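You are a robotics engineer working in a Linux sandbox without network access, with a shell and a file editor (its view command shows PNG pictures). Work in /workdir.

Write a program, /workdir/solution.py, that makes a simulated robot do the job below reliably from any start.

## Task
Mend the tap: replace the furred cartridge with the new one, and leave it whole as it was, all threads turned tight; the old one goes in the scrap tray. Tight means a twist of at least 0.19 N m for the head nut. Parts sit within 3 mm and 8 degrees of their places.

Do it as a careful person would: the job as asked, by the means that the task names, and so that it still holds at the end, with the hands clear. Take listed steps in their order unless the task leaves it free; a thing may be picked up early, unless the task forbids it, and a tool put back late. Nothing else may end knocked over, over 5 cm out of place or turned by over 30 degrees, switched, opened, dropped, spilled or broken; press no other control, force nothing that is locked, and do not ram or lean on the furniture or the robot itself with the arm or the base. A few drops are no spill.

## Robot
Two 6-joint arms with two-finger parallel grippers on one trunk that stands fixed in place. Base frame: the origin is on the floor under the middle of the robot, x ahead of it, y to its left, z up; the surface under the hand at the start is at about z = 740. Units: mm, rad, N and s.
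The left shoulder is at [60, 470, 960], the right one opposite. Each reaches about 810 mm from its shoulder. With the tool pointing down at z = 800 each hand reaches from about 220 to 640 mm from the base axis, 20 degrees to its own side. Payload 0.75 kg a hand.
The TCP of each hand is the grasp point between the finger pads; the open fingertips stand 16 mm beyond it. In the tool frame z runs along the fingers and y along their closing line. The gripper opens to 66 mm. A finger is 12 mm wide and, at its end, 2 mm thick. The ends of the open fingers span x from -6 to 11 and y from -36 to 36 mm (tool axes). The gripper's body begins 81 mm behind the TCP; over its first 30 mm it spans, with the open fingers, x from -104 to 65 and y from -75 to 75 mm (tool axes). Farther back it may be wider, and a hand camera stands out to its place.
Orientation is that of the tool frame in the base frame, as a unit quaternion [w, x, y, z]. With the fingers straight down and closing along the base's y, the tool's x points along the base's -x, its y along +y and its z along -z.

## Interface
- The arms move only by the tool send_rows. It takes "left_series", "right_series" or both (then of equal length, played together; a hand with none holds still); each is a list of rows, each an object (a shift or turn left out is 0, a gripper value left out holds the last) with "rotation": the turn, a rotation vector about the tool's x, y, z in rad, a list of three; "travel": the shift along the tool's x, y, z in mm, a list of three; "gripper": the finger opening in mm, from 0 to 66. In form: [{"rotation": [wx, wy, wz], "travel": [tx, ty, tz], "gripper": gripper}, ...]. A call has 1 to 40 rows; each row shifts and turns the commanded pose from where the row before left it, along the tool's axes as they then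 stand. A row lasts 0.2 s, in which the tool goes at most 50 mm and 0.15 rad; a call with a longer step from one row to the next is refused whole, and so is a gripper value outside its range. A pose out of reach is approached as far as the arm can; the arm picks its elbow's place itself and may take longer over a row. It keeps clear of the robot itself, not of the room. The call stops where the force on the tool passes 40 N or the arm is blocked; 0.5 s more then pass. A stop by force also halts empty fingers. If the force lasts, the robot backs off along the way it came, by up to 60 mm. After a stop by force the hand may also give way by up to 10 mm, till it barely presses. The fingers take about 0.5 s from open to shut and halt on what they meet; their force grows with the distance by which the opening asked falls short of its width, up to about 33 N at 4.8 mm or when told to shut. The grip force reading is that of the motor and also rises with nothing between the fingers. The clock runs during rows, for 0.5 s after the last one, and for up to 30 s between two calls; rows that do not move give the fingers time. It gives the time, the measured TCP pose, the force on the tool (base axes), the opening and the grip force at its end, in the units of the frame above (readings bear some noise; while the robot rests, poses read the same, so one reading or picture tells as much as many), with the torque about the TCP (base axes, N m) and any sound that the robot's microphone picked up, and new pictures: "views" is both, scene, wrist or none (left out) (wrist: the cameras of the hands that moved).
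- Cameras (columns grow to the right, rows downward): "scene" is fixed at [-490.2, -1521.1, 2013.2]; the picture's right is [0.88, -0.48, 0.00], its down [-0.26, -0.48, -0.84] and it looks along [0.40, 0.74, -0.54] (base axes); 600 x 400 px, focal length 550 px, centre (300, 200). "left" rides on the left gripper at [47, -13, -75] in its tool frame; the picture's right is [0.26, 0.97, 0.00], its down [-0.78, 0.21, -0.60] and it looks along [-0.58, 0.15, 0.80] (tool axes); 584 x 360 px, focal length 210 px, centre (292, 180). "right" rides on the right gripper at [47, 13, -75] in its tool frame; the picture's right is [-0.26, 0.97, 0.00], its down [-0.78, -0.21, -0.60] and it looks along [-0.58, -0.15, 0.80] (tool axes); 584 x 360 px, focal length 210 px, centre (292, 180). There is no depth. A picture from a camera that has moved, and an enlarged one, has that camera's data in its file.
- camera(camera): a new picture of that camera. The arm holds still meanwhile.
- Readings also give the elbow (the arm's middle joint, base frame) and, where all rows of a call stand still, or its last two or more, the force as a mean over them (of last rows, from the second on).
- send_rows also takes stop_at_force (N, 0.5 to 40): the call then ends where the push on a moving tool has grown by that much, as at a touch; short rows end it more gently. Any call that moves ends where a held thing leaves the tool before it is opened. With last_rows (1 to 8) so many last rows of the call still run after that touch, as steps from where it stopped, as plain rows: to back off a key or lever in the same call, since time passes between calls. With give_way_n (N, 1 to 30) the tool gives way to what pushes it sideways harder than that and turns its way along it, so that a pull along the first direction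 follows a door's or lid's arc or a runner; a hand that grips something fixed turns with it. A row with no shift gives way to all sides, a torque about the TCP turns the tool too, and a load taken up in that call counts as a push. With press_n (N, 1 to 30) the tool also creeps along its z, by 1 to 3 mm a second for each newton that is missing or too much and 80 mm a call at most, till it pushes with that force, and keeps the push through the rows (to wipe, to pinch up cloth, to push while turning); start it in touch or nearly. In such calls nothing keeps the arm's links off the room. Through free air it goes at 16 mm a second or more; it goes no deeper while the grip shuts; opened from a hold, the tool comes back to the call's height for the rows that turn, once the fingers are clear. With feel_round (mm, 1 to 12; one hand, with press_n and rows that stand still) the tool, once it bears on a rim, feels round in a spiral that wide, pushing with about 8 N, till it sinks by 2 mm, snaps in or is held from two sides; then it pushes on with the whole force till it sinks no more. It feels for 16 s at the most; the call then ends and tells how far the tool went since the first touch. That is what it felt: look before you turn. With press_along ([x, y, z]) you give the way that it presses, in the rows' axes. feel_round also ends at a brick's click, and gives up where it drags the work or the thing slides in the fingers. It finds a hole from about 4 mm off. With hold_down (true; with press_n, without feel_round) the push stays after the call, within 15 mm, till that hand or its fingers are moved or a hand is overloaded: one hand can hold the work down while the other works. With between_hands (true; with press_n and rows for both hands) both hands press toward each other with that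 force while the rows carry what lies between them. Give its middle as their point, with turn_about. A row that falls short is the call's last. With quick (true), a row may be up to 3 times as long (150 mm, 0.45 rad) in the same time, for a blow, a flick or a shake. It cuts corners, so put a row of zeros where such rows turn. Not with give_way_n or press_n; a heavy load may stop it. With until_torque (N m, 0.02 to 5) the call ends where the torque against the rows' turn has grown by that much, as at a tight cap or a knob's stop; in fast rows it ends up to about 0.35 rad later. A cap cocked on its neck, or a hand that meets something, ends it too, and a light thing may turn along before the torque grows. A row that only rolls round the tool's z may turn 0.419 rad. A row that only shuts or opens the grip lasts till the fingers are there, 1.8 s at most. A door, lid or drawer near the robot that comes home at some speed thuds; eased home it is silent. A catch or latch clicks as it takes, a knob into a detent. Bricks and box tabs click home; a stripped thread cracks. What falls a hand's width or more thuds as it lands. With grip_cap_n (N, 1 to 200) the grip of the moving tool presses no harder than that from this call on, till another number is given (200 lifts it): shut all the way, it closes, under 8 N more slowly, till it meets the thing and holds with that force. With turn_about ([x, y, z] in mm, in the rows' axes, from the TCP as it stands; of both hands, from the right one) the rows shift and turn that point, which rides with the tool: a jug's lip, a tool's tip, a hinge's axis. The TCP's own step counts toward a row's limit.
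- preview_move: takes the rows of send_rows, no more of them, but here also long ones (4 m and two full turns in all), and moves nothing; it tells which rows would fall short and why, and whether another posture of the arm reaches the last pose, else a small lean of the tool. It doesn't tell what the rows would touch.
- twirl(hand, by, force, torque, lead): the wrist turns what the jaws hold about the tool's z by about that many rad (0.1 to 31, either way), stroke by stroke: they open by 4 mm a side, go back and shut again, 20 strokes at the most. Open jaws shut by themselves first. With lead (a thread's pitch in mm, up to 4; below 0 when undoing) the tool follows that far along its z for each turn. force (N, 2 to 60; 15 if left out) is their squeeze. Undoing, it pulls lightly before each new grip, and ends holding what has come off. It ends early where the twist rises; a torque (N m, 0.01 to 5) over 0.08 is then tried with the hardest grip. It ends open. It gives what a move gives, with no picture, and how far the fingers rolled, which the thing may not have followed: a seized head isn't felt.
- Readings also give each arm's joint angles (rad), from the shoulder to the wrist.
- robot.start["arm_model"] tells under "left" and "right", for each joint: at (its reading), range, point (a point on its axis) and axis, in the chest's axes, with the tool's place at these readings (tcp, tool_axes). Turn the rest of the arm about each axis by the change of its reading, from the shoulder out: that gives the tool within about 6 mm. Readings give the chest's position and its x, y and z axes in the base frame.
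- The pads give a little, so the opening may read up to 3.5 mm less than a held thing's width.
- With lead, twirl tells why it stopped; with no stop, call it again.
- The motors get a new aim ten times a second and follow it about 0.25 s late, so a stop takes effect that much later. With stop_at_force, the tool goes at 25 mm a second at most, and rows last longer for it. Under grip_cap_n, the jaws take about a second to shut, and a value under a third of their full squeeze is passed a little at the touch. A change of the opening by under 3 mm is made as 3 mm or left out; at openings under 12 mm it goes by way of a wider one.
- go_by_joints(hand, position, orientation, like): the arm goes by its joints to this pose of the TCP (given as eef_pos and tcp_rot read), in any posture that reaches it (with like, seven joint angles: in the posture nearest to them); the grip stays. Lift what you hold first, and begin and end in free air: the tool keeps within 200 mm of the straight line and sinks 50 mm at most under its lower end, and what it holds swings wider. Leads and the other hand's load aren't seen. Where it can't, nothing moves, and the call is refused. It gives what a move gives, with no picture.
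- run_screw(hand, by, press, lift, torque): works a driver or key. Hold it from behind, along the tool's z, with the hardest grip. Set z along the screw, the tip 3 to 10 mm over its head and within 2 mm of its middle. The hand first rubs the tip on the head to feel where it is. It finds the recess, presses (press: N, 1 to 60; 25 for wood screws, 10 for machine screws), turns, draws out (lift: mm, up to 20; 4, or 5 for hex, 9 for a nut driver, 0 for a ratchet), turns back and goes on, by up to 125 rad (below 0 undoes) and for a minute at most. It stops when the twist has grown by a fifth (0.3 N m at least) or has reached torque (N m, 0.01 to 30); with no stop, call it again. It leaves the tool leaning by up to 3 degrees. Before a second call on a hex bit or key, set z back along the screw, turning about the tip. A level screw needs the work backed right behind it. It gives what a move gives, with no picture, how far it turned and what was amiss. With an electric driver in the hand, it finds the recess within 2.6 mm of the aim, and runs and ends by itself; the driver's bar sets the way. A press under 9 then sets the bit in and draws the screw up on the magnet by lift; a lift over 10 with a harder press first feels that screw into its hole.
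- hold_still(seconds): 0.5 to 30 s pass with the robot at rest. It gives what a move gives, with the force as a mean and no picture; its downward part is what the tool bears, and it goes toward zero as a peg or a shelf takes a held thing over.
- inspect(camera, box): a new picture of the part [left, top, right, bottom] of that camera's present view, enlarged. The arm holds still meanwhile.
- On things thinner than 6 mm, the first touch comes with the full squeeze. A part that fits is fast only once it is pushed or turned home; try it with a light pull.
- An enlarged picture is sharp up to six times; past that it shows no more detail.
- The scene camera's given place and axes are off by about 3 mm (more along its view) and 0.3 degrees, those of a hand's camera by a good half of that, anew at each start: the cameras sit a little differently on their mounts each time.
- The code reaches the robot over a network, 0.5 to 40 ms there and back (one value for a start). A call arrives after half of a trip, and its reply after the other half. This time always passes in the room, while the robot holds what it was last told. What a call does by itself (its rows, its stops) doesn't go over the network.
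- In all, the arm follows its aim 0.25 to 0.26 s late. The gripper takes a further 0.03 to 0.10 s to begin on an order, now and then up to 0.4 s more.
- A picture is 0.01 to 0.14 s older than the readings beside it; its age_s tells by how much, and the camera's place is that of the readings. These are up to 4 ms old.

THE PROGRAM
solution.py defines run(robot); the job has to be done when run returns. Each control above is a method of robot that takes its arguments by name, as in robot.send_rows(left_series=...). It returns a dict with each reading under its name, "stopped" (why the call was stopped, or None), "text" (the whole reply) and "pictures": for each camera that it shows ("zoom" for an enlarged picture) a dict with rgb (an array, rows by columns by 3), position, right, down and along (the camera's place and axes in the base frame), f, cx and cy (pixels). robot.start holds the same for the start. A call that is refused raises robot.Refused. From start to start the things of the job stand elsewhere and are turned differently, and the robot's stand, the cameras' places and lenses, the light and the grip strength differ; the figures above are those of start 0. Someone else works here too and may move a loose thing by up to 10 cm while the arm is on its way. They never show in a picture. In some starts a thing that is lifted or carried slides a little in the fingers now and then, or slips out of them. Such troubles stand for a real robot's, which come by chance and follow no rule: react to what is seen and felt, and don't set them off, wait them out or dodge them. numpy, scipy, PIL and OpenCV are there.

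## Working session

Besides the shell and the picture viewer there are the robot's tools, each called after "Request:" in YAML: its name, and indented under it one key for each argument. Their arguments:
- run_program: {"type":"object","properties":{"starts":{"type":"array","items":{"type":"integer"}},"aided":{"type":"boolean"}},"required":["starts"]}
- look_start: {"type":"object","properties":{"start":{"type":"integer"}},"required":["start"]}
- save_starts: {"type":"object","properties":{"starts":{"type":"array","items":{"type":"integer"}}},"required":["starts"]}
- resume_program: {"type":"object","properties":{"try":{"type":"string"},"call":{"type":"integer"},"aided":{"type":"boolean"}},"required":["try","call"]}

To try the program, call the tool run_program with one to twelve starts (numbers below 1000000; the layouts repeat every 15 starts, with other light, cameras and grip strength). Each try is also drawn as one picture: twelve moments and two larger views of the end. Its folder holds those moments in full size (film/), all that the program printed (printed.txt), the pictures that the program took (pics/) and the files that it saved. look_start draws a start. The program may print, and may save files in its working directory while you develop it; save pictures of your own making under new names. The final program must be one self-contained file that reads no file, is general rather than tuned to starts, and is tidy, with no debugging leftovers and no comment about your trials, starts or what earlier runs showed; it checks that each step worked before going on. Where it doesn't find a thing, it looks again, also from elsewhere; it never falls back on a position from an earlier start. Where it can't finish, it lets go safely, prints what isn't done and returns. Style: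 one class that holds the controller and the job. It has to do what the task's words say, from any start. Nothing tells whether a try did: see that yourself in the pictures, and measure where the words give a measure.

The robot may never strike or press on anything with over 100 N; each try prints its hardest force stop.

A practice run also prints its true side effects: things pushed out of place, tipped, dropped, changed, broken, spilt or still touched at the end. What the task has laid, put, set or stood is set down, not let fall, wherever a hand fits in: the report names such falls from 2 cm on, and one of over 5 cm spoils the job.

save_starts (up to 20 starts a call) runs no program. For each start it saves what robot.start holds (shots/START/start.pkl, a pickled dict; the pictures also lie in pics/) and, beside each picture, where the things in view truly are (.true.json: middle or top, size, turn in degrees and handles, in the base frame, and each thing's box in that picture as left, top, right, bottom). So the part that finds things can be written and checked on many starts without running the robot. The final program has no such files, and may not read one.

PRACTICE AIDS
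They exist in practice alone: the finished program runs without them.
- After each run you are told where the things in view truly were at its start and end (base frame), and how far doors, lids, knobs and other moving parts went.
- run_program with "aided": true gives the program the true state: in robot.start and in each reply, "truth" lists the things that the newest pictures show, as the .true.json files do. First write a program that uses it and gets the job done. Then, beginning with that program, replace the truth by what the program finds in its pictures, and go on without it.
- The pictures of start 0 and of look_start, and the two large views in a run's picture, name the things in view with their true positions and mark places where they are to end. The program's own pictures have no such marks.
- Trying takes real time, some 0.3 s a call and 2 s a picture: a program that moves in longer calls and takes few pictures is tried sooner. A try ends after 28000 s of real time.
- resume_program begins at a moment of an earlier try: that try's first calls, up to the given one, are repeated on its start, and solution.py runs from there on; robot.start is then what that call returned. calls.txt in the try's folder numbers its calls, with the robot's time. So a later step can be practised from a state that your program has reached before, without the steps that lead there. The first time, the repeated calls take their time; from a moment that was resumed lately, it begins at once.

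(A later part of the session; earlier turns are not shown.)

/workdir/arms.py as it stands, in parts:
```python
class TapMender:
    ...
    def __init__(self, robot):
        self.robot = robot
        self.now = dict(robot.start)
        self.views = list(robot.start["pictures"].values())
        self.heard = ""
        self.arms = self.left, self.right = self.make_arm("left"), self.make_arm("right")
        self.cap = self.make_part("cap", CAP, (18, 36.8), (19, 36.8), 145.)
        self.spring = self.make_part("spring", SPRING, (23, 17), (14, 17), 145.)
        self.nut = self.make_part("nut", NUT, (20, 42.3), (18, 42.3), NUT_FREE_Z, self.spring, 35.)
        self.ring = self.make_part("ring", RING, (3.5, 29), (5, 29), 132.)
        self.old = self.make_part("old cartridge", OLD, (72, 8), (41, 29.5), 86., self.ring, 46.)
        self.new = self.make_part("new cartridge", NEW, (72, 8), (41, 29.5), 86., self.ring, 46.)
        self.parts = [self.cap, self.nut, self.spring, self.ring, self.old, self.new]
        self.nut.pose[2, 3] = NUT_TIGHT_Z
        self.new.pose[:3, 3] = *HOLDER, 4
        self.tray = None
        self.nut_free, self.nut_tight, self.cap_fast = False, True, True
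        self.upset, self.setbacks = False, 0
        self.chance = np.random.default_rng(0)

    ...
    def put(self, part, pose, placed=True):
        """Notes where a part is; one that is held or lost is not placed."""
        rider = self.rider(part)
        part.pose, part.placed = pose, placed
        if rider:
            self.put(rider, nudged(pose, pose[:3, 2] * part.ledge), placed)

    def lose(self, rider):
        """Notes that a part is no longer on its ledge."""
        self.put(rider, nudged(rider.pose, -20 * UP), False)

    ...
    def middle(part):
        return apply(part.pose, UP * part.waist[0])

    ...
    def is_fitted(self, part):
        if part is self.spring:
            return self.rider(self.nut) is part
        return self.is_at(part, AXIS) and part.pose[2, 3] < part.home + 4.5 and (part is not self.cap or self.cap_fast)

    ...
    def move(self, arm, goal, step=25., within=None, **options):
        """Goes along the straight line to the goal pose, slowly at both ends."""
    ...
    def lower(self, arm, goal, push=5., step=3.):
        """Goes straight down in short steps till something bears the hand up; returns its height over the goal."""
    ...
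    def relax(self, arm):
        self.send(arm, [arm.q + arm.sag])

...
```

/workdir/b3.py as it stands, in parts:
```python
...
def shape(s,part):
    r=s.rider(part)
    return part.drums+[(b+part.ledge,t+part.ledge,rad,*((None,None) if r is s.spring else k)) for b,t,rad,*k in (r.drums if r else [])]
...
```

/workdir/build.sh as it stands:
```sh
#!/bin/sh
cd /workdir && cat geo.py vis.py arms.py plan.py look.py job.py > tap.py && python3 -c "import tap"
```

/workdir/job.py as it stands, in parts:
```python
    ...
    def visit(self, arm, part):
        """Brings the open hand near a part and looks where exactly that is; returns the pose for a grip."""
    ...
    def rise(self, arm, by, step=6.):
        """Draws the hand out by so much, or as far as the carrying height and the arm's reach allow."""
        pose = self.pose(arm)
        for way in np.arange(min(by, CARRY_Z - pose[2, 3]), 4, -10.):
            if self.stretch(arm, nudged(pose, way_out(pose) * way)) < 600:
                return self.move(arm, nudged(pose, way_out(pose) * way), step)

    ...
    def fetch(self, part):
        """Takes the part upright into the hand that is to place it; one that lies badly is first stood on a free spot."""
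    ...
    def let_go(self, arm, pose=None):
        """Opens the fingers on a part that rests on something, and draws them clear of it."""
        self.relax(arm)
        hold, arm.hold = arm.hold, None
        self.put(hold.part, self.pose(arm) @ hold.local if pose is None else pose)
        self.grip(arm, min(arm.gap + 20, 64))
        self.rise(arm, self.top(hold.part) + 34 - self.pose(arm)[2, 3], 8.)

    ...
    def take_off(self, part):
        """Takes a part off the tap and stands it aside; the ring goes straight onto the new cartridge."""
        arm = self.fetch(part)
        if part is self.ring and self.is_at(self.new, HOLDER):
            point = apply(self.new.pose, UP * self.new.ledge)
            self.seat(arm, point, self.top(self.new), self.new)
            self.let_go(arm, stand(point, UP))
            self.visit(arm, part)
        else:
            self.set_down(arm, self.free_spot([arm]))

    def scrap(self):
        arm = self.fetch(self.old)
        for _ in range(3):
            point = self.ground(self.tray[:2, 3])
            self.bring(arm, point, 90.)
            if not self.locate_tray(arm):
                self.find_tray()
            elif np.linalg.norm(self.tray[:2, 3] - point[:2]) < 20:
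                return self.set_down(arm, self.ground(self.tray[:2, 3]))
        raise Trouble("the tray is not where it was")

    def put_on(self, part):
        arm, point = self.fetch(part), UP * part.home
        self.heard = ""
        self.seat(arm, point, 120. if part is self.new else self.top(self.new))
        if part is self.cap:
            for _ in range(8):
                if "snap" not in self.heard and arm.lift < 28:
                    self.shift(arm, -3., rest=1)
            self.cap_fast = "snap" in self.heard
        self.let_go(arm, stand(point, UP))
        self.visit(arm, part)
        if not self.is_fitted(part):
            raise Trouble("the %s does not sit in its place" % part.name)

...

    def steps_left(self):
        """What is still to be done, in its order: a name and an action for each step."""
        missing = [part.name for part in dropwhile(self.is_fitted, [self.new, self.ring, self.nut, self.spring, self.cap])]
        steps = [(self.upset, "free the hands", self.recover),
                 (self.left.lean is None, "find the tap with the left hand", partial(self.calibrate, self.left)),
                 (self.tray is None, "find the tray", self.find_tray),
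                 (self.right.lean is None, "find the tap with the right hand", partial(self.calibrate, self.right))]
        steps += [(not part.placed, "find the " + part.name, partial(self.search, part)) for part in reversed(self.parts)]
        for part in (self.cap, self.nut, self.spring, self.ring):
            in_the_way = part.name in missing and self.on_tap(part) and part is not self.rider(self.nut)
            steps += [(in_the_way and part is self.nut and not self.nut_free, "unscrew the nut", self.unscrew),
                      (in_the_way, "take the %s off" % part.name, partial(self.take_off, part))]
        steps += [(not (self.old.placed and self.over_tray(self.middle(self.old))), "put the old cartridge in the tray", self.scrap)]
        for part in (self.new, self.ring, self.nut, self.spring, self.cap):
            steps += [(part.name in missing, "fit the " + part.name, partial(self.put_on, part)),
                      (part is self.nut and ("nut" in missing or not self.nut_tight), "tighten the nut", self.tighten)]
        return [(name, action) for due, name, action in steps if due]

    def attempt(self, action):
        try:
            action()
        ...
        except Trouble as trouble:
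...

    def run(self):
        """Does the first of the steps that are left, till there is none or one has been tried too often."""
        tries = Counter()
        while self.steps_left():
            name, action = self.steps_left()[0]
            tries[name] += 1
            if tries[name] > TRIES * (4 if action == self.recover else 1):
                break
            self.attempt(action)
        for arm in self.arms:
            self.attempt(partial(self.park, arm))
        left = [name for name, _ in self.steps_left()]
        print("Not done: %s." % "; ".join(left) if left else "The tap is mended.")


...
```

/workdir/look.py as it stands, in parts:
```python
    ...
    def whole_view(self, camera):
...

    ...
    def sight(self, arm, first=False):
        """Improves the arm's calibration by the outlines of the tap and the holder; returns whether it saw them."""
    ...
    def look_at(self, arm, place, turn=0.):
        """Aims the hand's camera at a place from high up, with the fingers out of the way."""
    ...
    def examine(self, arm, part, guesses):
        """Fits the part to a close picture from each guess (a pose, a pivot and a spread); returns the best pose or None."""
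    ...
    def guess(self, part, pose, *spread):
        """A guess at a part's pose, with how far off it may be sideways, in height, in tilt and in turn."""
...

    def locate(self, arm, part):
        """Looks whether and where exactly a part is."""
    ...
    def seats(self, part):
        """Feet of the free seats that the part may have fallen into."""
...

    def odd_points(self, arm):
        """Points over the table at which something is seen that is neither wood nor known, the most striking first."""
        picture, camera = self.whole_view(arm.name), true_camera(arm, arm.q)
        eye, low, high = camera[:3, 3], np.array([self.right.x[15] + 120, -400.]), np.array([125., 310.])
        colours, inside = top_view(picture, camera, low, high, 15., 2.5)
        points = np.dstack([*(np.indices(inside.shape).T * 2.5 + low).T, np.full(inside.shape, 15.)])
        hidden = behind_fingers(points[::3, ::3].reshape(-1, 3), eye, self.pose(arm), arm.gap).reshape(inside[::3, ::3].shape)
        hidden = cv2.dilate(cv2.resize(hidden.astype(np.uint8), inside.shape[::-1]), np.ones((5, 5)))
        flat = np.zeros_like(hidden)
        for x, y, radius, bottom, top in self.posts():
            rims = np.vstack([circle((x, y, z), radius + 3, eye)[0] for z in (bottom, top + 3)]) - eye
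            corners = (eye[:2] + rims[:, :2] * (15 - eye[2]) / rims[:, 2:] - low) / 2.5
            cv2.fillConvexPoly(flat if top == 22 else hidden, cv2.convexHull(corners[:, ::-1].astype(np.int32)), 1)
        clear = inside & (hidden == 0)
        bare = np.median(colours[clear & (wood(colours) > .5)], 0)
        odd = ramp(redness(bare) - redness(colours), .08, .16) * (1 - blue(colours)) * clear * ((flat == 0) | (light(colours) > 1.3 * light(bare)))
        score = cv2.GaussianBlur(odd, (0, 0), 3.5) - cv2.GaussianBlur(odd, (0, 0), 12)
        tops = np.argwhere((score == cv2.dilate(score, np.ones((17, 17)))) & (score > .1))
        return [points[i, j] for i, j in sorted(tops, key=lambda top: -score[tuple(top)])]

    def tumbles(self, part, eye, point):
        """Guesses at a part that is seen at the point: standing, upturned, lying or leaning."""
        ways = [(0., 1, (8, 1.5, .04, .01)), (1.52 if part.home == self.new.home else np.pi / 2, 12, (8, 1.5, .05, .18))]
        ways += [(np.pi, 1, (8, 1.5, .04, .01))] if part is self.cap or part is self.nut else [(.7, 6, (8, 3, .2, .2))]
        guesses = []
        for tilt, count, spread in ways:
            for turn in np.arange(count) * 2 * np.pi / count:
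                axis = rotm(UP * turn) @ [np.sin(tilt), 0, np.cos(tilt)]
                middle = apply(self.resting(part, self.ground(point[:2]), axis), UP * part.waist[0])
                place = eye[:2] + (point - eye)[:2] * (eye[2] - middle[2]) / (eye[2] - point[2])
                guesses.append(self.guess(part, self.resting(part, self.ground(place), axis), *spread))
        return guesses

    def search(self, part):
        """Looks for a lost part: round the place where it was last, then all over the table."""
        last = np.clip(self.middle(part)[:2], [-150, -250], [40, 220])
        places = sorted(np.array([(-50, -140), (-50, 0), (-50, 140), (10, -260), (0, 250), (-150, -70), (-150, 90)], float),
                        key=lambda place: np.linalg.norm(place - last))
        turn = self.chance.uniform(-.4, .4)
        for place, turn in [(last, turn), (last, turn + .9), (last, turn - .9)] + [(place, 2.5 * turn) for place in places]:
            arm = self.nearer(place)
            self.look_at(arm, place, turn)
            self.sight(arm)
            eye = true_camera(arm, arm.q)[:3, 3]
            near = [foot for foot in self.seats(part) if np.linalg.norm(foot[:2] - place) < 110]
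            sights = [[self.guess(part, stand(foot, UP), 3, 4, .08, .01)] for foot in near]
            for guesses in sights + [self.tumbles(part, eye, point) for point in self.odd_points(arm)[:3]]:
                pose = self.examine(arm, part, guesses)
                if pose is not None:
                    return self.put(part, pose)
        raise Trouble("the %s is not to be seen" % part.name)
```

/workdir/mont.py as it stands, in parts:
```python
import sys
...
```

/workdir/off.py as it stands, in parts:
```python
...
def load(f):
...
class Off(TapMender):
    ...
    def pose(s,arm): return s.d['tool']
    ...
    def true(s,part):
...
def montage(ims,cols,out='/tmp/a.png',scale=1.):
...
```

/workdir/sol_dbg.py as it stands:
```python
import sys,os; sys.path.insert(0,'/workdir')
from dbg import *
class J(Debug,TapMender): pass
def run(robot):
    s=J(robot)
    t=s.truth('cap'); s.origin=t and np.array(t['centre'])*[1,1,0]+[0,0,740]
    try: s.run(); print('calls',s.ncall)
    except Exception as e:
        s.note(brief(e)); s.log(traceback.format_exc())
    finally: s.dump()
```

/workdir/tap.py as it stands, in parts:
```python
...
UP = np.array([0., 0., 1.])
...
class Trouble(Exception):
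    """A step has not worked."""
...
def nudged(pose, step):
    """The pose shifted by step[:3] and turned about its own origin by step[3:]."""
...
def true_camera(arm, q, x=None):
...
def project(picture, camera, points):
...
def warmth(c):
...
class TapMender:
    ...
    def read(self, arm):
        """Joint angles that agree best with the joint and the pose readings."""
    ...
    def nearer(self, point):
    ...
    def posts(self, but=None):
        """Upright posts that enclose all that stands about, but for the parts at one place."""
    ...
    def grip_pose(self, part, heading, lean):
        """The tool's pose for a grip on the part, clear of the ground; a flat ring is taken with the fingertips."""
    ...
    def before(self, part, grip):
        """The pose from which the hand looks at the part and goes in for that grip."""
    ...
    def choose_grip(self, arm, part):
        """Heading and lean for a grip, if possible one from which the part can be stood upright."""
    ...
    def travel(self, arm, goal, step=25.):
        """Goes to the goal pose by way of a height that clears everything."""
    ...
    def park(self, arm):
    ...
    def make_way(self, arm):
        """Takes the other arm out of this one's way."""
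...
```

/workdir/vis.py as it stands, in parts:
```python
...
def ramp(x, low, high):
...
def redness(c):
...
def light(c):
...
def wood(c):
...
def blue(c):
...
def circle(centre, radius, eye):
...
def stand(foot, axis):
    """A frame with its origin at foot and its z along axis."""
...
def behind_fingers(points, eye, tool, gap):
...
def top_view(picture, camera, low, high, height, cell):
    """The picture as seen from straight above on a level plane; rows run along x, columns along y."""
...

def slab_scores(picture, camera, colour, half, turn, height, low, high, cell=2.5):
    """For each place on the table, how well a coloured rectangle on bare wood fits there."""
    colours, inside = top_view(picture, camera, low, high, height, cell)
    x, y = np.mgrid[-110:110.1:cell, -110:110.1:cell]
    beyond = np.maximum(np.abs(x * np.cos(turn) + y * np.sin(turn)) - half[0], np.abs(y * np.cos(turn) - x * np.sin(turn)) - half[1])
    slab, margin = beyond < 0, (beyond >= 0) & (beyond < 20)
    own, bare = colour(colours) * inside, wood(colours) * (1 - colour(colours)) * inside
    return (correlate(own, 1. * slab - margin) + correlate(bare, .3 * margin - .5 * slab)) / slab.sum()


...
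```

View /tmp/a.png

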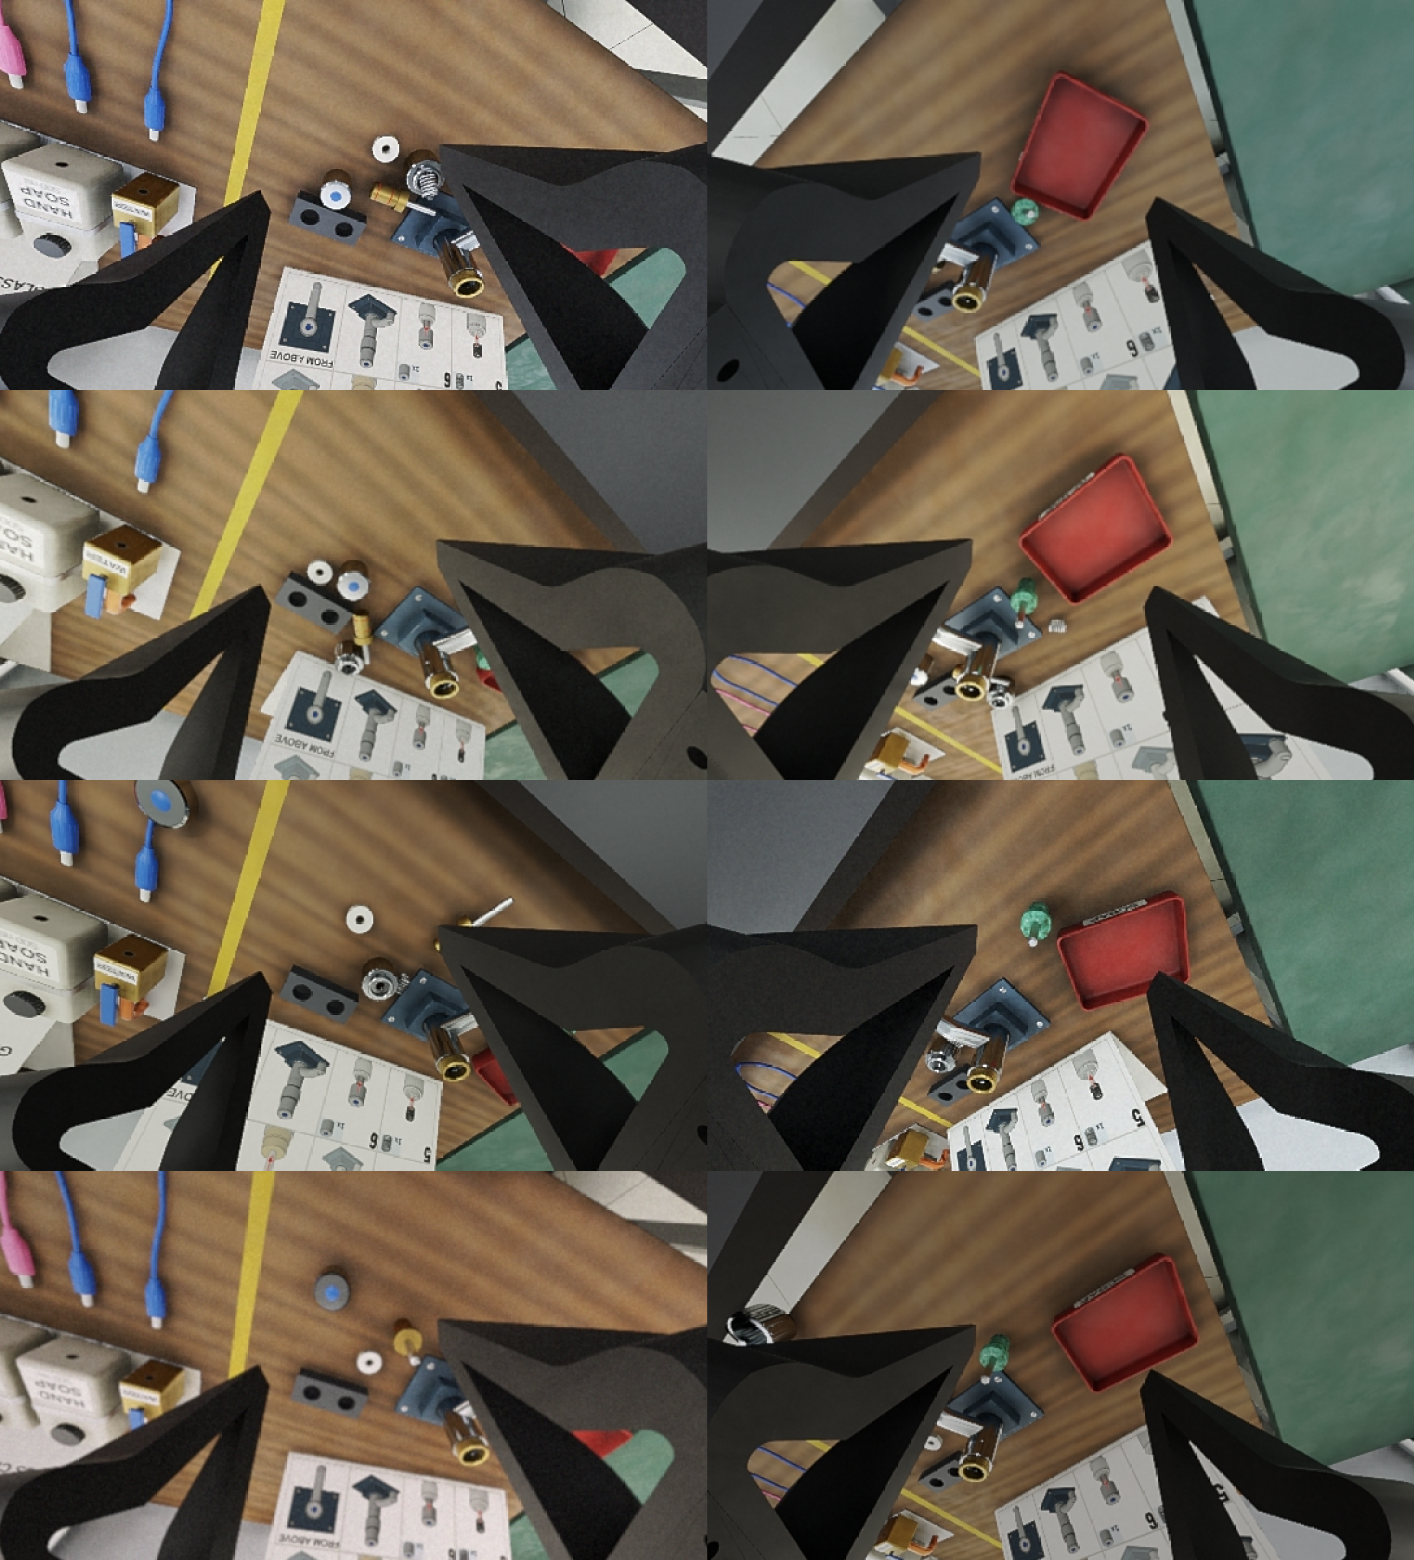

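```bash
cd /workdir && python3 - <<'E'
s=open('look.py').read()
a=s.index("    def odd_points("); b=s.index("    def tumbles(")
s=s[:a]+'''    def odd_points(self, arm, place):
        """Points round the place at which something is seen that is neither wood nor known, the most striking first."""
        picture, camera = self.whole_view(arm.name), true_camera(arm, arm.q)
        eye, low, height = camera[:3, 3], place - 200, 12.
        colours, inside = top_view(picture, camera, low, place + 200, height, 2.5)
        points = np.dstack([*(np.indices(inside.shape).T * 2.5 + low).T, np.full(inside.shape, height)])
        hidden = behind_fingers(points[::3, ::3].reshape(-1, 3), eye, self.pose(arm), arm.gap).reshape(inside[::3, ::3].shape)
        hidden = cv2.dilate(cv2.resize(hidden.astype(np.uint8), inside.shape[::-1]), np.ones((5, 5)))
        for x, y, radius, bottom, top in self.posts():
            rims = np.vstack([circle((x, y, z), radius + 3, eye)[0] for z in (bottom, top + 3)]) - eye
            corners = (eye[:2] + rims[:, :2] * (height - eye[2]) / rims[:, 2:] - low) / 2.5
            cv2.fillConvexPoly(hidden, cv2.convexHull(corners[:, ::-1].astype(np.int32)), int(top > 25))
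        x, y = (eye[:2] + (points - eye)[..., :2] * eye[2] / (eye[2] - height)).transpose(2, 0, 1)
        dark = (np.abs(x) < 57) & (np.abs(y) < 67) | (np.abs(x - 50) < 38) & (np.abs(y + 160) < 66)
        wooden = (x > self.right.x[15] + 135) & (x < 88) & (np.abs(y) < 262)
        clear = inside & (hidden == 0)
        bare = np.median(colours[clear & (wood(colours) > .5)], 0)
        odd = ramp(redness(bare) - redness(colours), .07, .14) * clear * (~dark | (light(colours) > light(bare)) & (blue(colours) < .5))
        score = np.maximum(blob(odd * wooden), .25 * blob(odd))
        tops = np.argwhere((score == cv2.dilate(score, np.ones((21, 21)))) & (score > .08))
        return [points[i, j] for i, j in sorted(tops, key=lambda top: -score[tuple(top)])]

'''+s[b:]
s=s.replace("self.odd_points(arm)[:3]","self.odd_points(arm, place)[:3]")
open('look.py','w').write(s)
s=open('vis.py').read()
s=s.replace('''def slab_scores(''','''def blob(image):
    return cv2.GaussianBlur(image, (0, 0), 3.5) - cv2.GaussianBlur(image, (0, 0), 12)


def slab_scores(''')
open('vis.py','w').write(s)
E
./build.sh; cat > b4.py <<'E'
from off import *
PL=[(-60,-150)]*3+[(-60,0),(20,-250)]+[(-60,150)]*3
def truths(r):
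    T={}
    for f in sorted(glob.glob(f'runs/{r}/shots/*survey*')):
        s=Off(load(f))
        for q in s.parts:
            if s.true(q): T[q.name]=s.true(q)
    return T
def setup(d,T,lost):
    s=Off(d)
    for q in s.parts:
        q.placed=q.name in T and q.name!=lost
        if q.name in T:
            c,t,y=T[q.name]; t,y=np.radians([t,y]); ax=np.array([np.sin(t)*np.sin(y),-np.sin(t)*np.cos(y),np.cos(t)]); h=max(x[1] for x in q.drums)
            q.pose=stand(c-ax*h/2,ax)
    return s
if __name__=='__main__':
  ims=[]
  for r in('027_start1','027_start2','027_start4','027_start7'):
    fs=sorted(glob.glob(f'runs/{r}/shots/*survey*')); T=truths(r); D=[load(f) for f in fs]
    for lost in T:
        row=[]
        for k,d in enumerate(D):
            s=setup(d,T,lost); c=T[lost][0]; P=s.odd_points(s.arm,np.array(PL[k],float))
            if np.linalg.norm(c[:2]-PL[k])>170: row.append(f'  ({len(P)})'); continue
            eye=d['cam'][:3,3]; c12=eye[:2]+(c-eye)[:2]*(eye[2]-12)/(eye[2]-c[2]); e=[np.linalg.norm(p[:2]-c12) for p in P]
            hit=[i for i,x in enumerate(e) if x<40]
            row.append(f'{hit[0]}:{e[hit[0]]:2.0f}/{len(P)}' if hit else f'--/{len(P)}')
        print(r[-1],f'{lost[:3]} {T[lost][0]} {T[lost][1]:3d}',' '.join(f'{x:7s}' for x in row))
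E
python3 b4.py; grep -h -o '"name": "new cartridge".\{0,300\}' shots/0/*scene*.true.json | head -2
```

```text
1 cap [  -2. -168.   18.]   0 1: 2/8  0: 4/8  1: 2/11   (15)  2:12/10   (10)    (7)     (4)  
1 nut [-67. -81.  21.]   0 --/7    1:20/8  1:19/11 7:19/15   (10)    (10)    (7)     (4)  
1 spr [-64. -79.  48.]  50 1:38/7  --/7    --/10   --/15     (9)     (10)    (7)     (4)  
1 rin [ -70. -133.    4.] 180 0: 3/7  0: 1/7  0: 2/10 0: 1/15 0: 2/9    (10)    (7)     (4)  
1 new [-22. -80.  17.]  84 1:25/8  1:20/8  1:13/10 1: 9/13   (9)     (10)    (8)     (4)  
1 old [-28.  96.  44.]  33   (7)     (7)     (10)  0:36/14   (9)   0: 9/11 0:14/8  0:14/5 
2 cap [ -14. -139.   18.]   0 0:10/12 0: 7/11 0: 9/6  0:12/11 --/8      (12)    (14)    (10) 
2 nut [104. -68.  21.]   0   (11)    (10)    (7)     (12)    (9)     (12)    (14)    (10) 
2 rin [   6. -178.    5.]   0 0: 3/10 0: 0/10 0: 1/6    (10)  0: 7/8    (12)    (14)    (10) 
2 old [-28.  91.  45.]   0   (10)    (10)    (6)   0: 2/11   (8)   0:19/13 0:17/15 0:12/11
2 new [ 59. -70.  17.]  84 2:30/12 2:17/11 6:25/7  3:34/11   (9)     (12)    (14)    (10) 
2 spr [45. 89.  9.]  90   (10)    (10)    (6)   2: 4/11   (8)   0: 4/12 0: 1/14 0:10/10
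4 cap [ -80. -366.   22.]  10   (10)    (9)     (12)    (11)  3: 3/13   (13)    (16)    (9)  
4 nut [ -16. -105.   21.]   0 1: 7/10 1: 6/9  1: 4/12 1: 3/11 1:18/12   (13)    (16)    (9)  
4 spr [-20. -72.   9.]  90 1: 9/10 4:29/9  11:31/12 2: 1/11   (12)    (13)    (15)    (9)  
4 rin [ -67. -163.    5.]   0 0: 1/10 0: 1/9  0: 2/12 0: 2/11 0: 2/12   (13)    (16)    (9)  
4 old [-83. 152.  45.]   0   (10)    (9)     (12)  1:11/12   (12)  0: 5/12 0: 8/16 0: 8/9 
4 new [-127.  -48.   17.]  84 2:33/11 2: 1/10 2:12/13 3: 3/12   (13)    (13)    (18)    (10) 
7 cap [ -88. -200.   18.]   0 0: 4/11 0: 4/10 0: 7/13   (8)   0: 4/14   (11)    (8)     (6)  
7 nut [-251. -109.   21.] 179   (10)    (9)     (12)    (7)     (13)    (11)    (8)     (6)  
7 rin [ -14. -126.    5.]   0 0: 2/10 0: 2/9  0: 8/12 0: 7/7  0: 1/13   (11)    (8)     (6)  
7 new [ -70. -105.   45.]   0 2:28/11 1:31/9  --/12   3: 5/8    (15)    (11)    (8)     (6)  
7 old [-73.  85.  45.]   0   (10)    (9)     (12)  0: 5/9    (13)  0:16/11 0: 7/7  0: 6/7 grep: shots/0/*scene*.true.json: No such file or directory
```

```bash
cd /workdir && cat > /tmp/v.py <<'E'
import sys; sys.path.insert(0,'/workdir')
from b4 import *
ims=[]; keep={}
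ob=tap.blob
def spy(im): keep['odd']=im; return ob(im)
tap.blob=spy
for r,lost,k in(('027_start1','new cartridge',0),('027_start2','new cartridge',1),('027_start4','new cartridge',1),('027_start7','new cartridge',0),('027_start7','new cartridge',2),('027_start4','spring',1)):
    fs=sorted(glob.glob(f'runs/{r}/shots/*survey*')); T=truths(r); d=load(fs[k]); s=setup(d,T,lost); pl=np.array(PL[k],float); P=s.odd_points(s.arm,pl)
    c,_=top_view(d['pic'],d['cam'],pl-200,pl+200,12.,2.5); a=cv2.resize(c[:,:,::-1].astype(np.uint8),None,fx=2,fy=2); b=cv2.cvtColor(cv2.resize((keep['odd']*255).astype(np.uint8),None,fx=2,fy=2),cv2.COLOR_GRAY2BGR)
    for i,p in enumerate(P):
        u=((p[:2]-pl+200)/2.5*2).astype(int)[::-1]; cv2.putText(b,str(i),tuple(u),0,.5,(0,0,255),2)
    ims+=[a,b]
    cc=T[lost][0]; u=project(d['pic'],d['cam'],cc).astype(int)
montage(ims,4)
E
python3 /tmp/v.py
```

```text
(no output)
```

View /tmp/a.png

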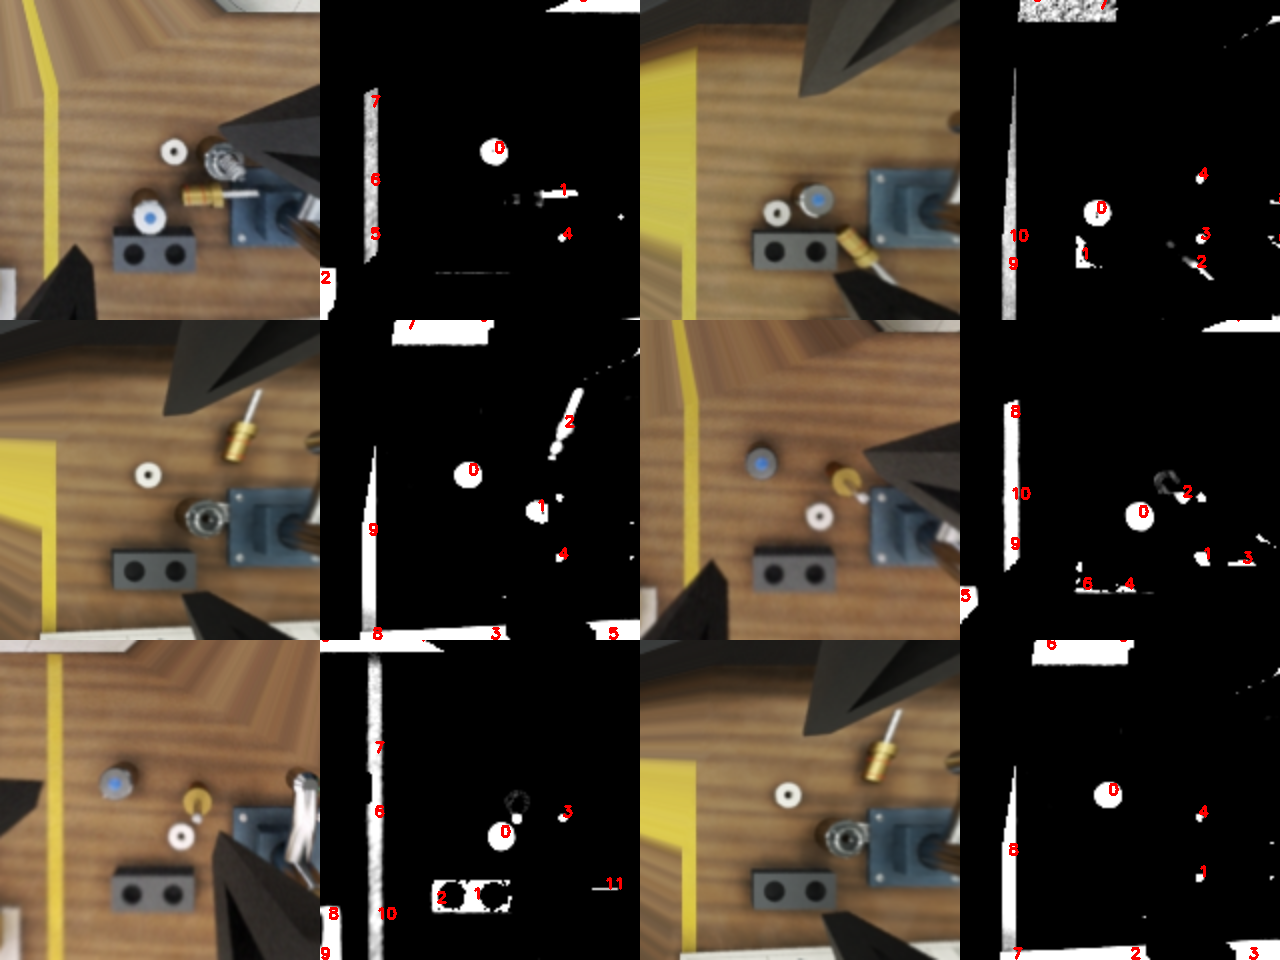

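```bash
cd /workdir && python3 - <<'E'
s=open('look.py').read()
s=s.replace("astype(np.int32)), int(top > 25))","astype(np.int32)), 1)")
a=s.index("        dark = (np.abs(x) < 57)"); b=s.index("        tops = np.argwhere(")
s=s[:a]+'''        wooden = (x > self.right.x[15] + 135) & (x < 88) & (np.abs(y) < 262)
        clear = inside & (hidden == 0) & (np.hypot(np.abs(x) - 38, np.abs(y) - 48) > 11)
        bare = np.median(colours[clear & (wood(colours) > .5)], 0)
        paler, yellower = redness(bare) - redness(colours), warmth(colours) - redness(colours) - warmth(bare) + redness(bare)
        odd = np.maximum(ramp(paler, .07, .14), ramp(yellower, .15, .3) * (paler > -.05)) * clear
        odd *= (np.abs(x) > 57) | (np.abs(y) > 67) | (light(colours) > .8 * light(bare)) & (blue(colours) < .5)
        score = np.maximum(blob(odd * wooden), .25 * blob(odd))
'''+s[b:]
s=s.replace("(score > .08))","(score > .1))")
open('look.py','w').write(s)
E
./build.sh; python3 b4.py; python3 /tmp/v.py
```

```text
1 cap [  -2. -168.   18.]   0 0: 3/8  0: 6/7  0: 2/9    (11)  0:12/10   (6)     (5)     (3)  
1 nut [-67. -81.  21.]   0 --/7    0:20/8  0:20/9  4:19/11   (10)    (6)     (5)     (3)  
1 spr [-64. -79.  48.]  50 --/7    --/7    --/8    --/11     (9)     (6)     (5)     (3)  
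1 rin [ -70. -133.    4.] 180 0: 3/8  0: 1/8  0: 2/9  0: 1/12 0: 2/10   (6)     (5)     (3)  
1 new [-22. -80.  17.]  84 0: 5/7  0: 1/7  0:11/8  0: 8/9    (10)    (6)     (5)     (3)  
1 old [-28.  96.  44.]  33   (7)     (7)     (8)   0:36/10   (9)   0: 9/8  0:14/5  0:14/4 
2 cap [ -14. -139.   18.]   0 0: 8/8  0: 7/6  0: 6/6  0: 4/6  --/9      (8)     (12)    (6)  
2 nut [104. -68.  21.]   0   (8)     (5)     (6)     (6)     (10)    (8)     (12)    (6)  
2 rin [   6. -178.    5.]   0 0: 2/8  0: 2/6  0: 2/6    (6)   0: 7/10   (8)     (12)    (6)  
2 old [-28.  91.  45.]   0   (7)     (5)     (5)   0: 2/6    (9)   0:15/9  0:15/13 0:10/7 
2 new [ 59. -70.  17.]  84 0: 5/8  0: 5/6  0: 5/6  1:29/6    (9)     (8)     (12)    (6)  
2 spr [45. 89.  9.]  90   (7)     (5)     (5)   0: 4/6    (9)   0: 4/9  0: 1/13 0:10/7 
4 cap [ -80. -366.   22.]  10   (7)     (10)    (8)     (8)   0: 3/8    (9)     (16)    (7)  
4 nut [ -16. -105.   21.]   0 0: 7/8  0: 8/11 0: 9/9  0: 8/9  0:14/8    (9)     (16)    (7)  
4 spr [-20. -72.   9.]  90 0: 9/8  --/10   --/8    0: 1/9    (7)     (9)     (16)    (7)  
4 rin [ -67. -163.    5.]   0 0: 1/8  0: 1/11 0: 2/9  0: 2/8  0: 2/8    (9)     (16)    (7)  
4 old [-83. 152.  45.]   0   (7)     (10)    (8)   0:11/9    (7)   0: 5/9  0: 8/16 0: 8/8 
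4 new [-127.  -48.   17.]  84 0:33/8  0: 3/11 0: 9/9  0:10/9    (8)     (9)     (17)    (8)  
7 cap [ -88. -200.   18.]   0 0: 4/7  0: 4/7  0: 7/8    (7)   0: 4/9    (6)     (7)     (5)  
7 nut [-251. -109.   21.] 179   (6)     (6)     (7)     (6)     (8)     (6)     (7)     (5)  
7 rin [ -14. -126.    5.]   0 0: 2/7  0: 2/7  0: 8/8  0: 7/7  0: 1/9    (6)     (7)     (5)  
7 new [ -70. -105.   45.]   0 0: 6/7  0: 7/8  0: 5/8  0: 1/7    (9)     (6)     (7)     (5)  
7 old [-73.  85.  45.]   0   (6)     (6)     (7)   0: 5/7    (8)   0:16/6  0: 7/7  0: 6/6 
```

```bash
cd /workdir && python3 - <<'E'
import json,glob
f=sorted(glob.glob('pics/*.true.json'))[:3]
print(f)
T=json.load(open(f[-1])); T=T if isinstance(T,list) else T.get('things',T)
for t in T: print(json.dumps(t)[:230])
E
cat runs/027_start1/printed.txt | head -20; ls runs/026_start31
```

```text
[]
{'cap': (array([  -2., -168.,   18.]), 0, -103.0), 'nut': (array([-67., -81.,  21.]), 0, -19.0), 'spring': (array([-64., -79.,  48.]), 50, -34.0), 'ring': (array([ -70., -133.,    4.]), 180, 171.0), 'new cartridge': (array([-22., -80.,  17.]), 84, -87.0), 'old cartridge': (array([-28.,  96.,  44.]), 33, -92.0)}
calls.txt
film
film.png
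pics
printed.txt
solution.pyTraceback (most recent call last):
  File "<stdin>", line 4, in <module>
IndexError: list index out of range
```

```bash
cd /workdir && python3 - <<'E'
import sys; sys.path.insert(0,'.')
from off import *
fs=sorted(glob.glob('runs/025_start9/shots/*.pkl'))
for f in [fs[0]]+[f for f in fs if 'at_nut' in f or 'at_cap' in f]:
    d=load(f); print(f[-16:],[(t['name'][:8],(np.array(t['centre'])-d['origin']).round().tolist()) for t in d['truth'] if f==fs[0] or 'spring' in t['name'] or 'nut' in t['name']])
print([t for t in d['truth'] if 'spring' in t['name']] or [t for t in load([f for f in fs if 'at_nut' in f][0])['truth'] if 'spring' in t['name']])
E
```

```text
Traceback (most recent call last):
  File "<stdin>", line 5, in <module>
KeyError: 'centre'
```

```bash
cd /workdir && python3 - <<'E'
import sys; sys.path.insert(0,'.')
from off import *
fs=sorted(glob.glob('runs/025_start9/shots/*.pkl'))
for f in [fs[0]]+[f for f in fs if 'at_nut' in f or 'at_cap' in f]:
    d=load(f); print(f[-16:],[(t['name'][:8],(np.array(t.get('centre',[0,0,0]))-d['origin']).round().tolist()) for t in d['truth'] if f==fs[0] or 'spring' in t['name'] or 'nut' in t['name']])
print([t for t in load([f for f in fs if 'at_nut' in f][0])['truth'] if 'spring' in t['name']])
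E
```

```text
s/0003_sight.pkl [('new cart', [50.0, -135.0, 49.0]), ('head nut', [0.0, 0.0, 131.0]), ('push cap', [0.0, 0.0, 164.0]), ('scrap', [-396.0, -60.0, -740.0]), ('leaflet', [221.0, -3.0, 133.0]), ('scrap tr', [-84.0, 202.0, 15.0]), ('blue tub', [-126.0, -420.0, 3.0]), ('blue con', [2.0, -384.0, 8.0]), ('blue con', [2.0, -456.0, 8.0]), ('pink con', [2.0, -514.0, 8.0])]
/0038_at_cap.pkl [('head nut', [0.0, 0.0, 131.0])]
/0057_at_cap.pkl [('head nut', [0.0, 0.0, 131.0])]
/0064_at_nut.pkl [('return s', [0.0, 0.0, 156.0]), ('head nut', [0.0, 0.0, 131.0])]
/0131_at_nut.pkl [('return s', [0.0, 0.0, 164.0]), ('head nut', [0.0, 0.0, 139.0])]
/0162_at_nut.pkl [('return s', [-67.0, -212.0, 46.0]), ('head nut', [-67.0, -213.0, 21.0])]
/0325_at_nut.pkl [('return s', [-67.0, -212.0, 46.0]), ('head nut', [-67.0, -213.0, 21.0])]
/0380_at_nut.pkl [('return s', [0.0, 0.0, 163.0]), ('head nut', [0.0, 0.0, 139.0])]
/0387_at_nut.pkl [('return s', [0.0, 0.0, 163.0]), ('head nut', [0.0, 0.0, 139.0])]
/0444_at_nut.pkl [('return s', [0.0, 0.0, 156.0]), ('head nut', [0.0, 0.0, 131.0])]
/0450_at_cap.pkl [('return s', [0.0, 0.0, 156.0]), ('head nut', [0.0, 0.0, 131.0])]
/0491_at_cap.pkl [('return s', [0.0, 0.0, 156.0]), ('head nut', [0.0, 0.0, 131.0])]
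[{'name': 'return spring', 'centre': [396.0, 60.0, 896.0], 'size': [19.0, 18.0, 22.0], 'yaw': -90.0, 'tilt': 0, 'foot_top_z': [885.0, 907.0]}]
```

```bash
cd /workdir && python3 - <<'E'
s=open('job.py').read()
s=s.replace('''    def put_on(self, part):
        arm, point = self.fetch(part), UP * part.home
        self.heard = ""
''','''    def put_on(self, part):
        arm, point = self.fetch(part), UP * part.home
        self.heard, self.spring_felt = "", self.spring_felt and part is self.cap
''')
s=s.replace('''        self.let_go(arm, stand(point, UP))
        self.visit(arm, part)
        if not self.is_fitted(part):
            raise Trouble("the %s does not sit in its place" % part.name)
''','''        self.let_go(arm, stand(point, UP))
        if part is not self.spring:
            self.visit(arm, part)
        if not self.is_fitted(part):
            raise Trouble("the %s does not sit in its place" % part.name)

    def feel_spring(self):
        """Pinches the stem above the nut, to feel whether the spring stands round it."""
        arm = self.right
        self.make_way(arm)
        grip = self.grip_pose(self.spring, *self.choose_grip(arm, self.spring))
        self.travel(arm, self.before(self.new, grip), 15.)
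        self.grip(arm, 44)
        self.locate(arm, self.nut)
        self.move(arm, nudged(grip, UP), 8., 1.)
        self.relax(arm)
        self.grip(arm, 0)
        self.spring_felt = abs(arm.gap - self.spring.grip[1]) < 3
        self.grip(arm, 44)
        self.rise(arm, 45)
        if not self.spring_felt:
            self.lose(self.spring)
            raise Trouble("the spring is not on the stem")
''')
s=s.replace('''                      (part is self.nut and ("nut" in missing or not self.nut_tight), "tighten the nut", self.tighten)]
''','''                      (part is self.nut and ("nut" in missing or not self.nut_tight), "tighten the nut", self.tighten),
                      (part is self.spring and ("spring" in missing or not self.spring_felt), "check the spring", self.feel_spring)]
''')
s=s.replace('''    def steps_left(self):''','''    def withdraw(self, arm):
        """Takes the hand away from the work; what it still holds is lowered where it is."""
        if arm.hold:
            self.lower(arm, nudged(self.pose(arm), -UP * (self.pose(arm) @ arm.hold.local)[2, 3]))
            self.let_go(arm)
        self.park(arm)

    def steps_left(self):''')
s=s.replace("self.attempt(partial(self.park, arm))","self.attempt(partial(self.withdraw, arm))")
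open('job.py','w').write(s)
s=open('arms.py').read()
s=s.replace("self.nut_free, self.nut_tight, self.cap_fast = False, True, True","self.nut_free, self.nut_tight, self.cap_fast, self.spring_felt = False, True, True, False")
open('arms.py','w').write(s)
s=open('look.py').read()
s=s.replace("def odd_points(self, arm, place):","def odd_points(self, arm, place, anywhere):")
s=s.replace("score = np.maximum(blob(odd * wooden), .25 * blob(odd))","score = np.maximum(blob(odd * wooden), .25 * blob(odd) * anywhere)")
a=s.index("    def search(")
s=s[:a]+'''    def search(self, part):
        """Looks for a lost part: round the place where it was last, all over the bare table, and then among the other things."""
        last, turn = np.clip(self.middle(part)[:2], [-150, -250], [40, 220]), self.chance.uniform(-.4, .4)
        places = sorted(np.array([(-50, -150), (-50, 0), (-50, 150), (10, -260), (0, 250), (-150, -70), (-150, 90)], float),
                        key=lambda place: np.linalg.norm(place - last))
        views = [(last, turn + more, False) for more in (0, .9, -.9)]
        views += [(place, turn + more, more < 0) for more in (.4, -.6) for place in places]
        for place, turn, anywhere in views:
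            arm = self.nearer(place)
            self.look_at(arm, place, turn)
            self.sight(arm)
            eye = true_camera(arm, arm.q)[:3, 3]
            near = [foot for foot in self.seats(part) if np.linalg.norm(foot[:2] - place) < 110]
            sights = [[self.guess(part, stand(foot, UP), 3, 4, .08, .01)] for foot in near]
            for guesses in sights + [self.tumbles(part, eye, point) for point in self.odd_points(arm, place, anywhere)[:4]]:
                pose = self.examine(arm, part, guesses)
                if pose is not None:
                    return self.put(part, pose)
        raise Trouble("the %s is not to be seen" % part.name)
'''
open('look.py','w').write(s)
E
sed -i 's/np.array(PL\[k\],float))/np.array(PL[k],float),True)/' b4.py; ./build.sh && cp sol_dbg.py solution.py
```

```text
(no output)
```

Request:
run_program:
  starts: [0,7]
  aided: true

```text
start 0: the program ran to its end; ended at 802 s after 611 calls; force stops 0; side effects: none; picture: runs/028_start0/film.png
truly, at the start (base frame, mm): new cartridge middle [446.0, -225.0, 789.0], turned -90.0 degrees; head nut middle [396.0, -90.0, 871.0], turned -90.0 degrees; push cap middle [396.0, -90.0, 904.0], turned -90.0 degrees; scrap top [393.0, 121.0, 744.0], turned -94.0 degrees; scrap tray middle [393.0, 121.0, 755.0], turned -94.0 degrees; leaflet middle [591.0, -19.0, 873.0], turned -88.0 degrees
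truly, at the end (base frame, mm): head nut middle [396.0, -90.0, 872.0], turned -23.0 degrees; push cap middle [396.0, -90.0, 904.0], turned -110.0 degrees; furred cartridge middle [394.0, 118.0, 789.0], turned -143.0 degrees; blue tube middle [270.0, -510.0, 743.0]; blue connector middle [398.0, -474.0, 748.0], turned -90.0 degrees; scrap tray middle [393.0, 121.0, 755.0], turned -94.0 degrees; blue connector middle [398.0, -546.0, 748.0], turned -90.0 degrees; pink connector middle [398.0, -604.0, 748.0], turned -90.0 degrees
#259 tray False [ -2.5 212.5] err [0. 0.] False
#265 tray False [ -5.  212.5] err [0. 0.] False
#271 tray False [ -5.  212.5] err [0. 0.] False
#274 scrap  | scrap
Trouble: the tray is not where it was.
#314 tray False [ -5.  212.5] err [0. 0.] False
#320 tray False [ -5.  212.5] err [0. 0.] False
#326 tray False [ -5.  212.5] err [0. 0.] False
#329 scrap  | scrap
Trouble: the tray is not where it was.
The tap is mended.
calls 611

start 7: the program ran to its end; ended at 604 s after 451 calls; force stops 0; side effects: none; picture: runs/028_start7/film.png
truly, at the start (base frame, mm): new cartridge middle [496.0, -225.0, 789.0], turned -90.0 degrees; head nut middle [446.0, -90.0, 871.0], turned -90.0 degrees; push cap middle [446.0, -90.0, 904.0], turned -90.0 degrees; scrap top [445.0, 129.0, 744.0], turned -94.0 degrees; scrap tray middle [445.0, 129.0, 755.0], turned -94.0 degrees; blue connector middle [448.0, -474.0, 748.0], turned -90.0 degrees; blue tube middle [320.0, -510.0, 743.0]; blue connector middle [448.0, -546.0, 748.0], turned -90.0 degrees; pink connector middle [448.0, -604.0, 748.0], turned -90.0 degrees
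truly, at the end (base frame, mm): head nut middle [446.0, -90.0, 872.0], turned -32.0 degrees; push cap middle [446.0, -90.0, 904.0], turned -91.0 degrees; furred cartridge middle [446.0, 126.0, 789.0], turned -119.0 degrees; scrap top [445.0, 129.0, 744.0], turned -94.0 degrees; blue tube middle [320.0, -510.0, 743.0]; blue connector middle [448.0, -474.0, 748.0], turned -90.0 degrees; scrap tray middle [445.0, 129.0, 755.0], turned -94.0 degrees; blue connector middle [448.0, -546.0, 748.0], turned -90.0 degrees; pink connector middle [448.0, -604.0, 748.0], turned -90.0 degrees
The tap is mended.
calls 451
```

```bash
cd /workdir && ls runs/028_start0/dbg | grep tray; grep -a "tray" runs/028_start0/log.txt | head -30; python3 mont.py /tmp/a.png 3 .75 $(ls runs/028_start0/dbg/*tray* | sed -n '2,3p;$p') $(ls runs/028_start7/dbg/*tray* | tail -1) $(ls runs/025_start9/dbg/*tray* | tail -1) $(ls runs/025_start13/dbg/*tray* | tail -1); grep -a -h -o "whole=[0-9.]*" runs/028_*/log.txt | sort | head -12 | tr '\n' ' '
```

```text
0018_tray.jpg
0259_tray.jpg
0262_tray.jpg
0265_tray.jpg
0268_tray.jpg
0271_tray.jpg
0274_tray.jpg
0314_tray.jpg
0317_tray.jpg
0320_tray.jpg
0323_tray.jpg
0326_tray.jpg
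0329_tray.jpg
0368_tray.jpg
#15 ==== find_tray  t=34
#18 tray True [ -2.5 212.5] err [0.5 1.5] -3.5
#259 !! tray False [ -2.5 212.5] err [0. 0.] False
#262 tray True [ -5.  212.5] err [-2.   1.5] -3.5
#265 !! tray False [ -5.  212.5] err [0. 0.] False
#268 tray True [ -5.  212.5] err [-2.   1.5] -3.5
#271 !! tray False [ -5.  212.5] err [0. 0.] False
#274 tray True [ -5.  212.5] err [-2.   1.5] -3.5
#274 Trouble: the tray is not where it was in scrap
#314 !! tray False [ -5.  212.5] err [0. 0.] False
#317 tray True [ -5.  212.5] err [-2.   1.5] -3.5
#320 !! tray False [ -5.  212.5] err [0. 0.] False
#323 tray True [ -5.  212.5] err [-2.   1.5] -3.5
#326 !! tray False [ -5.  212.5] err [0. 0.] False
#329 tray True [ -5.  212.5] err [-2.   1.5] -3.5
#329 Trouble: the tray is not where it was in scrap
#368 tray True [ -2.5 207.5] err [ 0.5 -3.5] -3.5
whole=0.42 whole=0.43 whole=0.46 whole=0.46 whole=0.49 whole=0.49 whole=0.50 whole=0.50 whole=0.51 whole=0.51 whole=0.53 whole=0.55 
```

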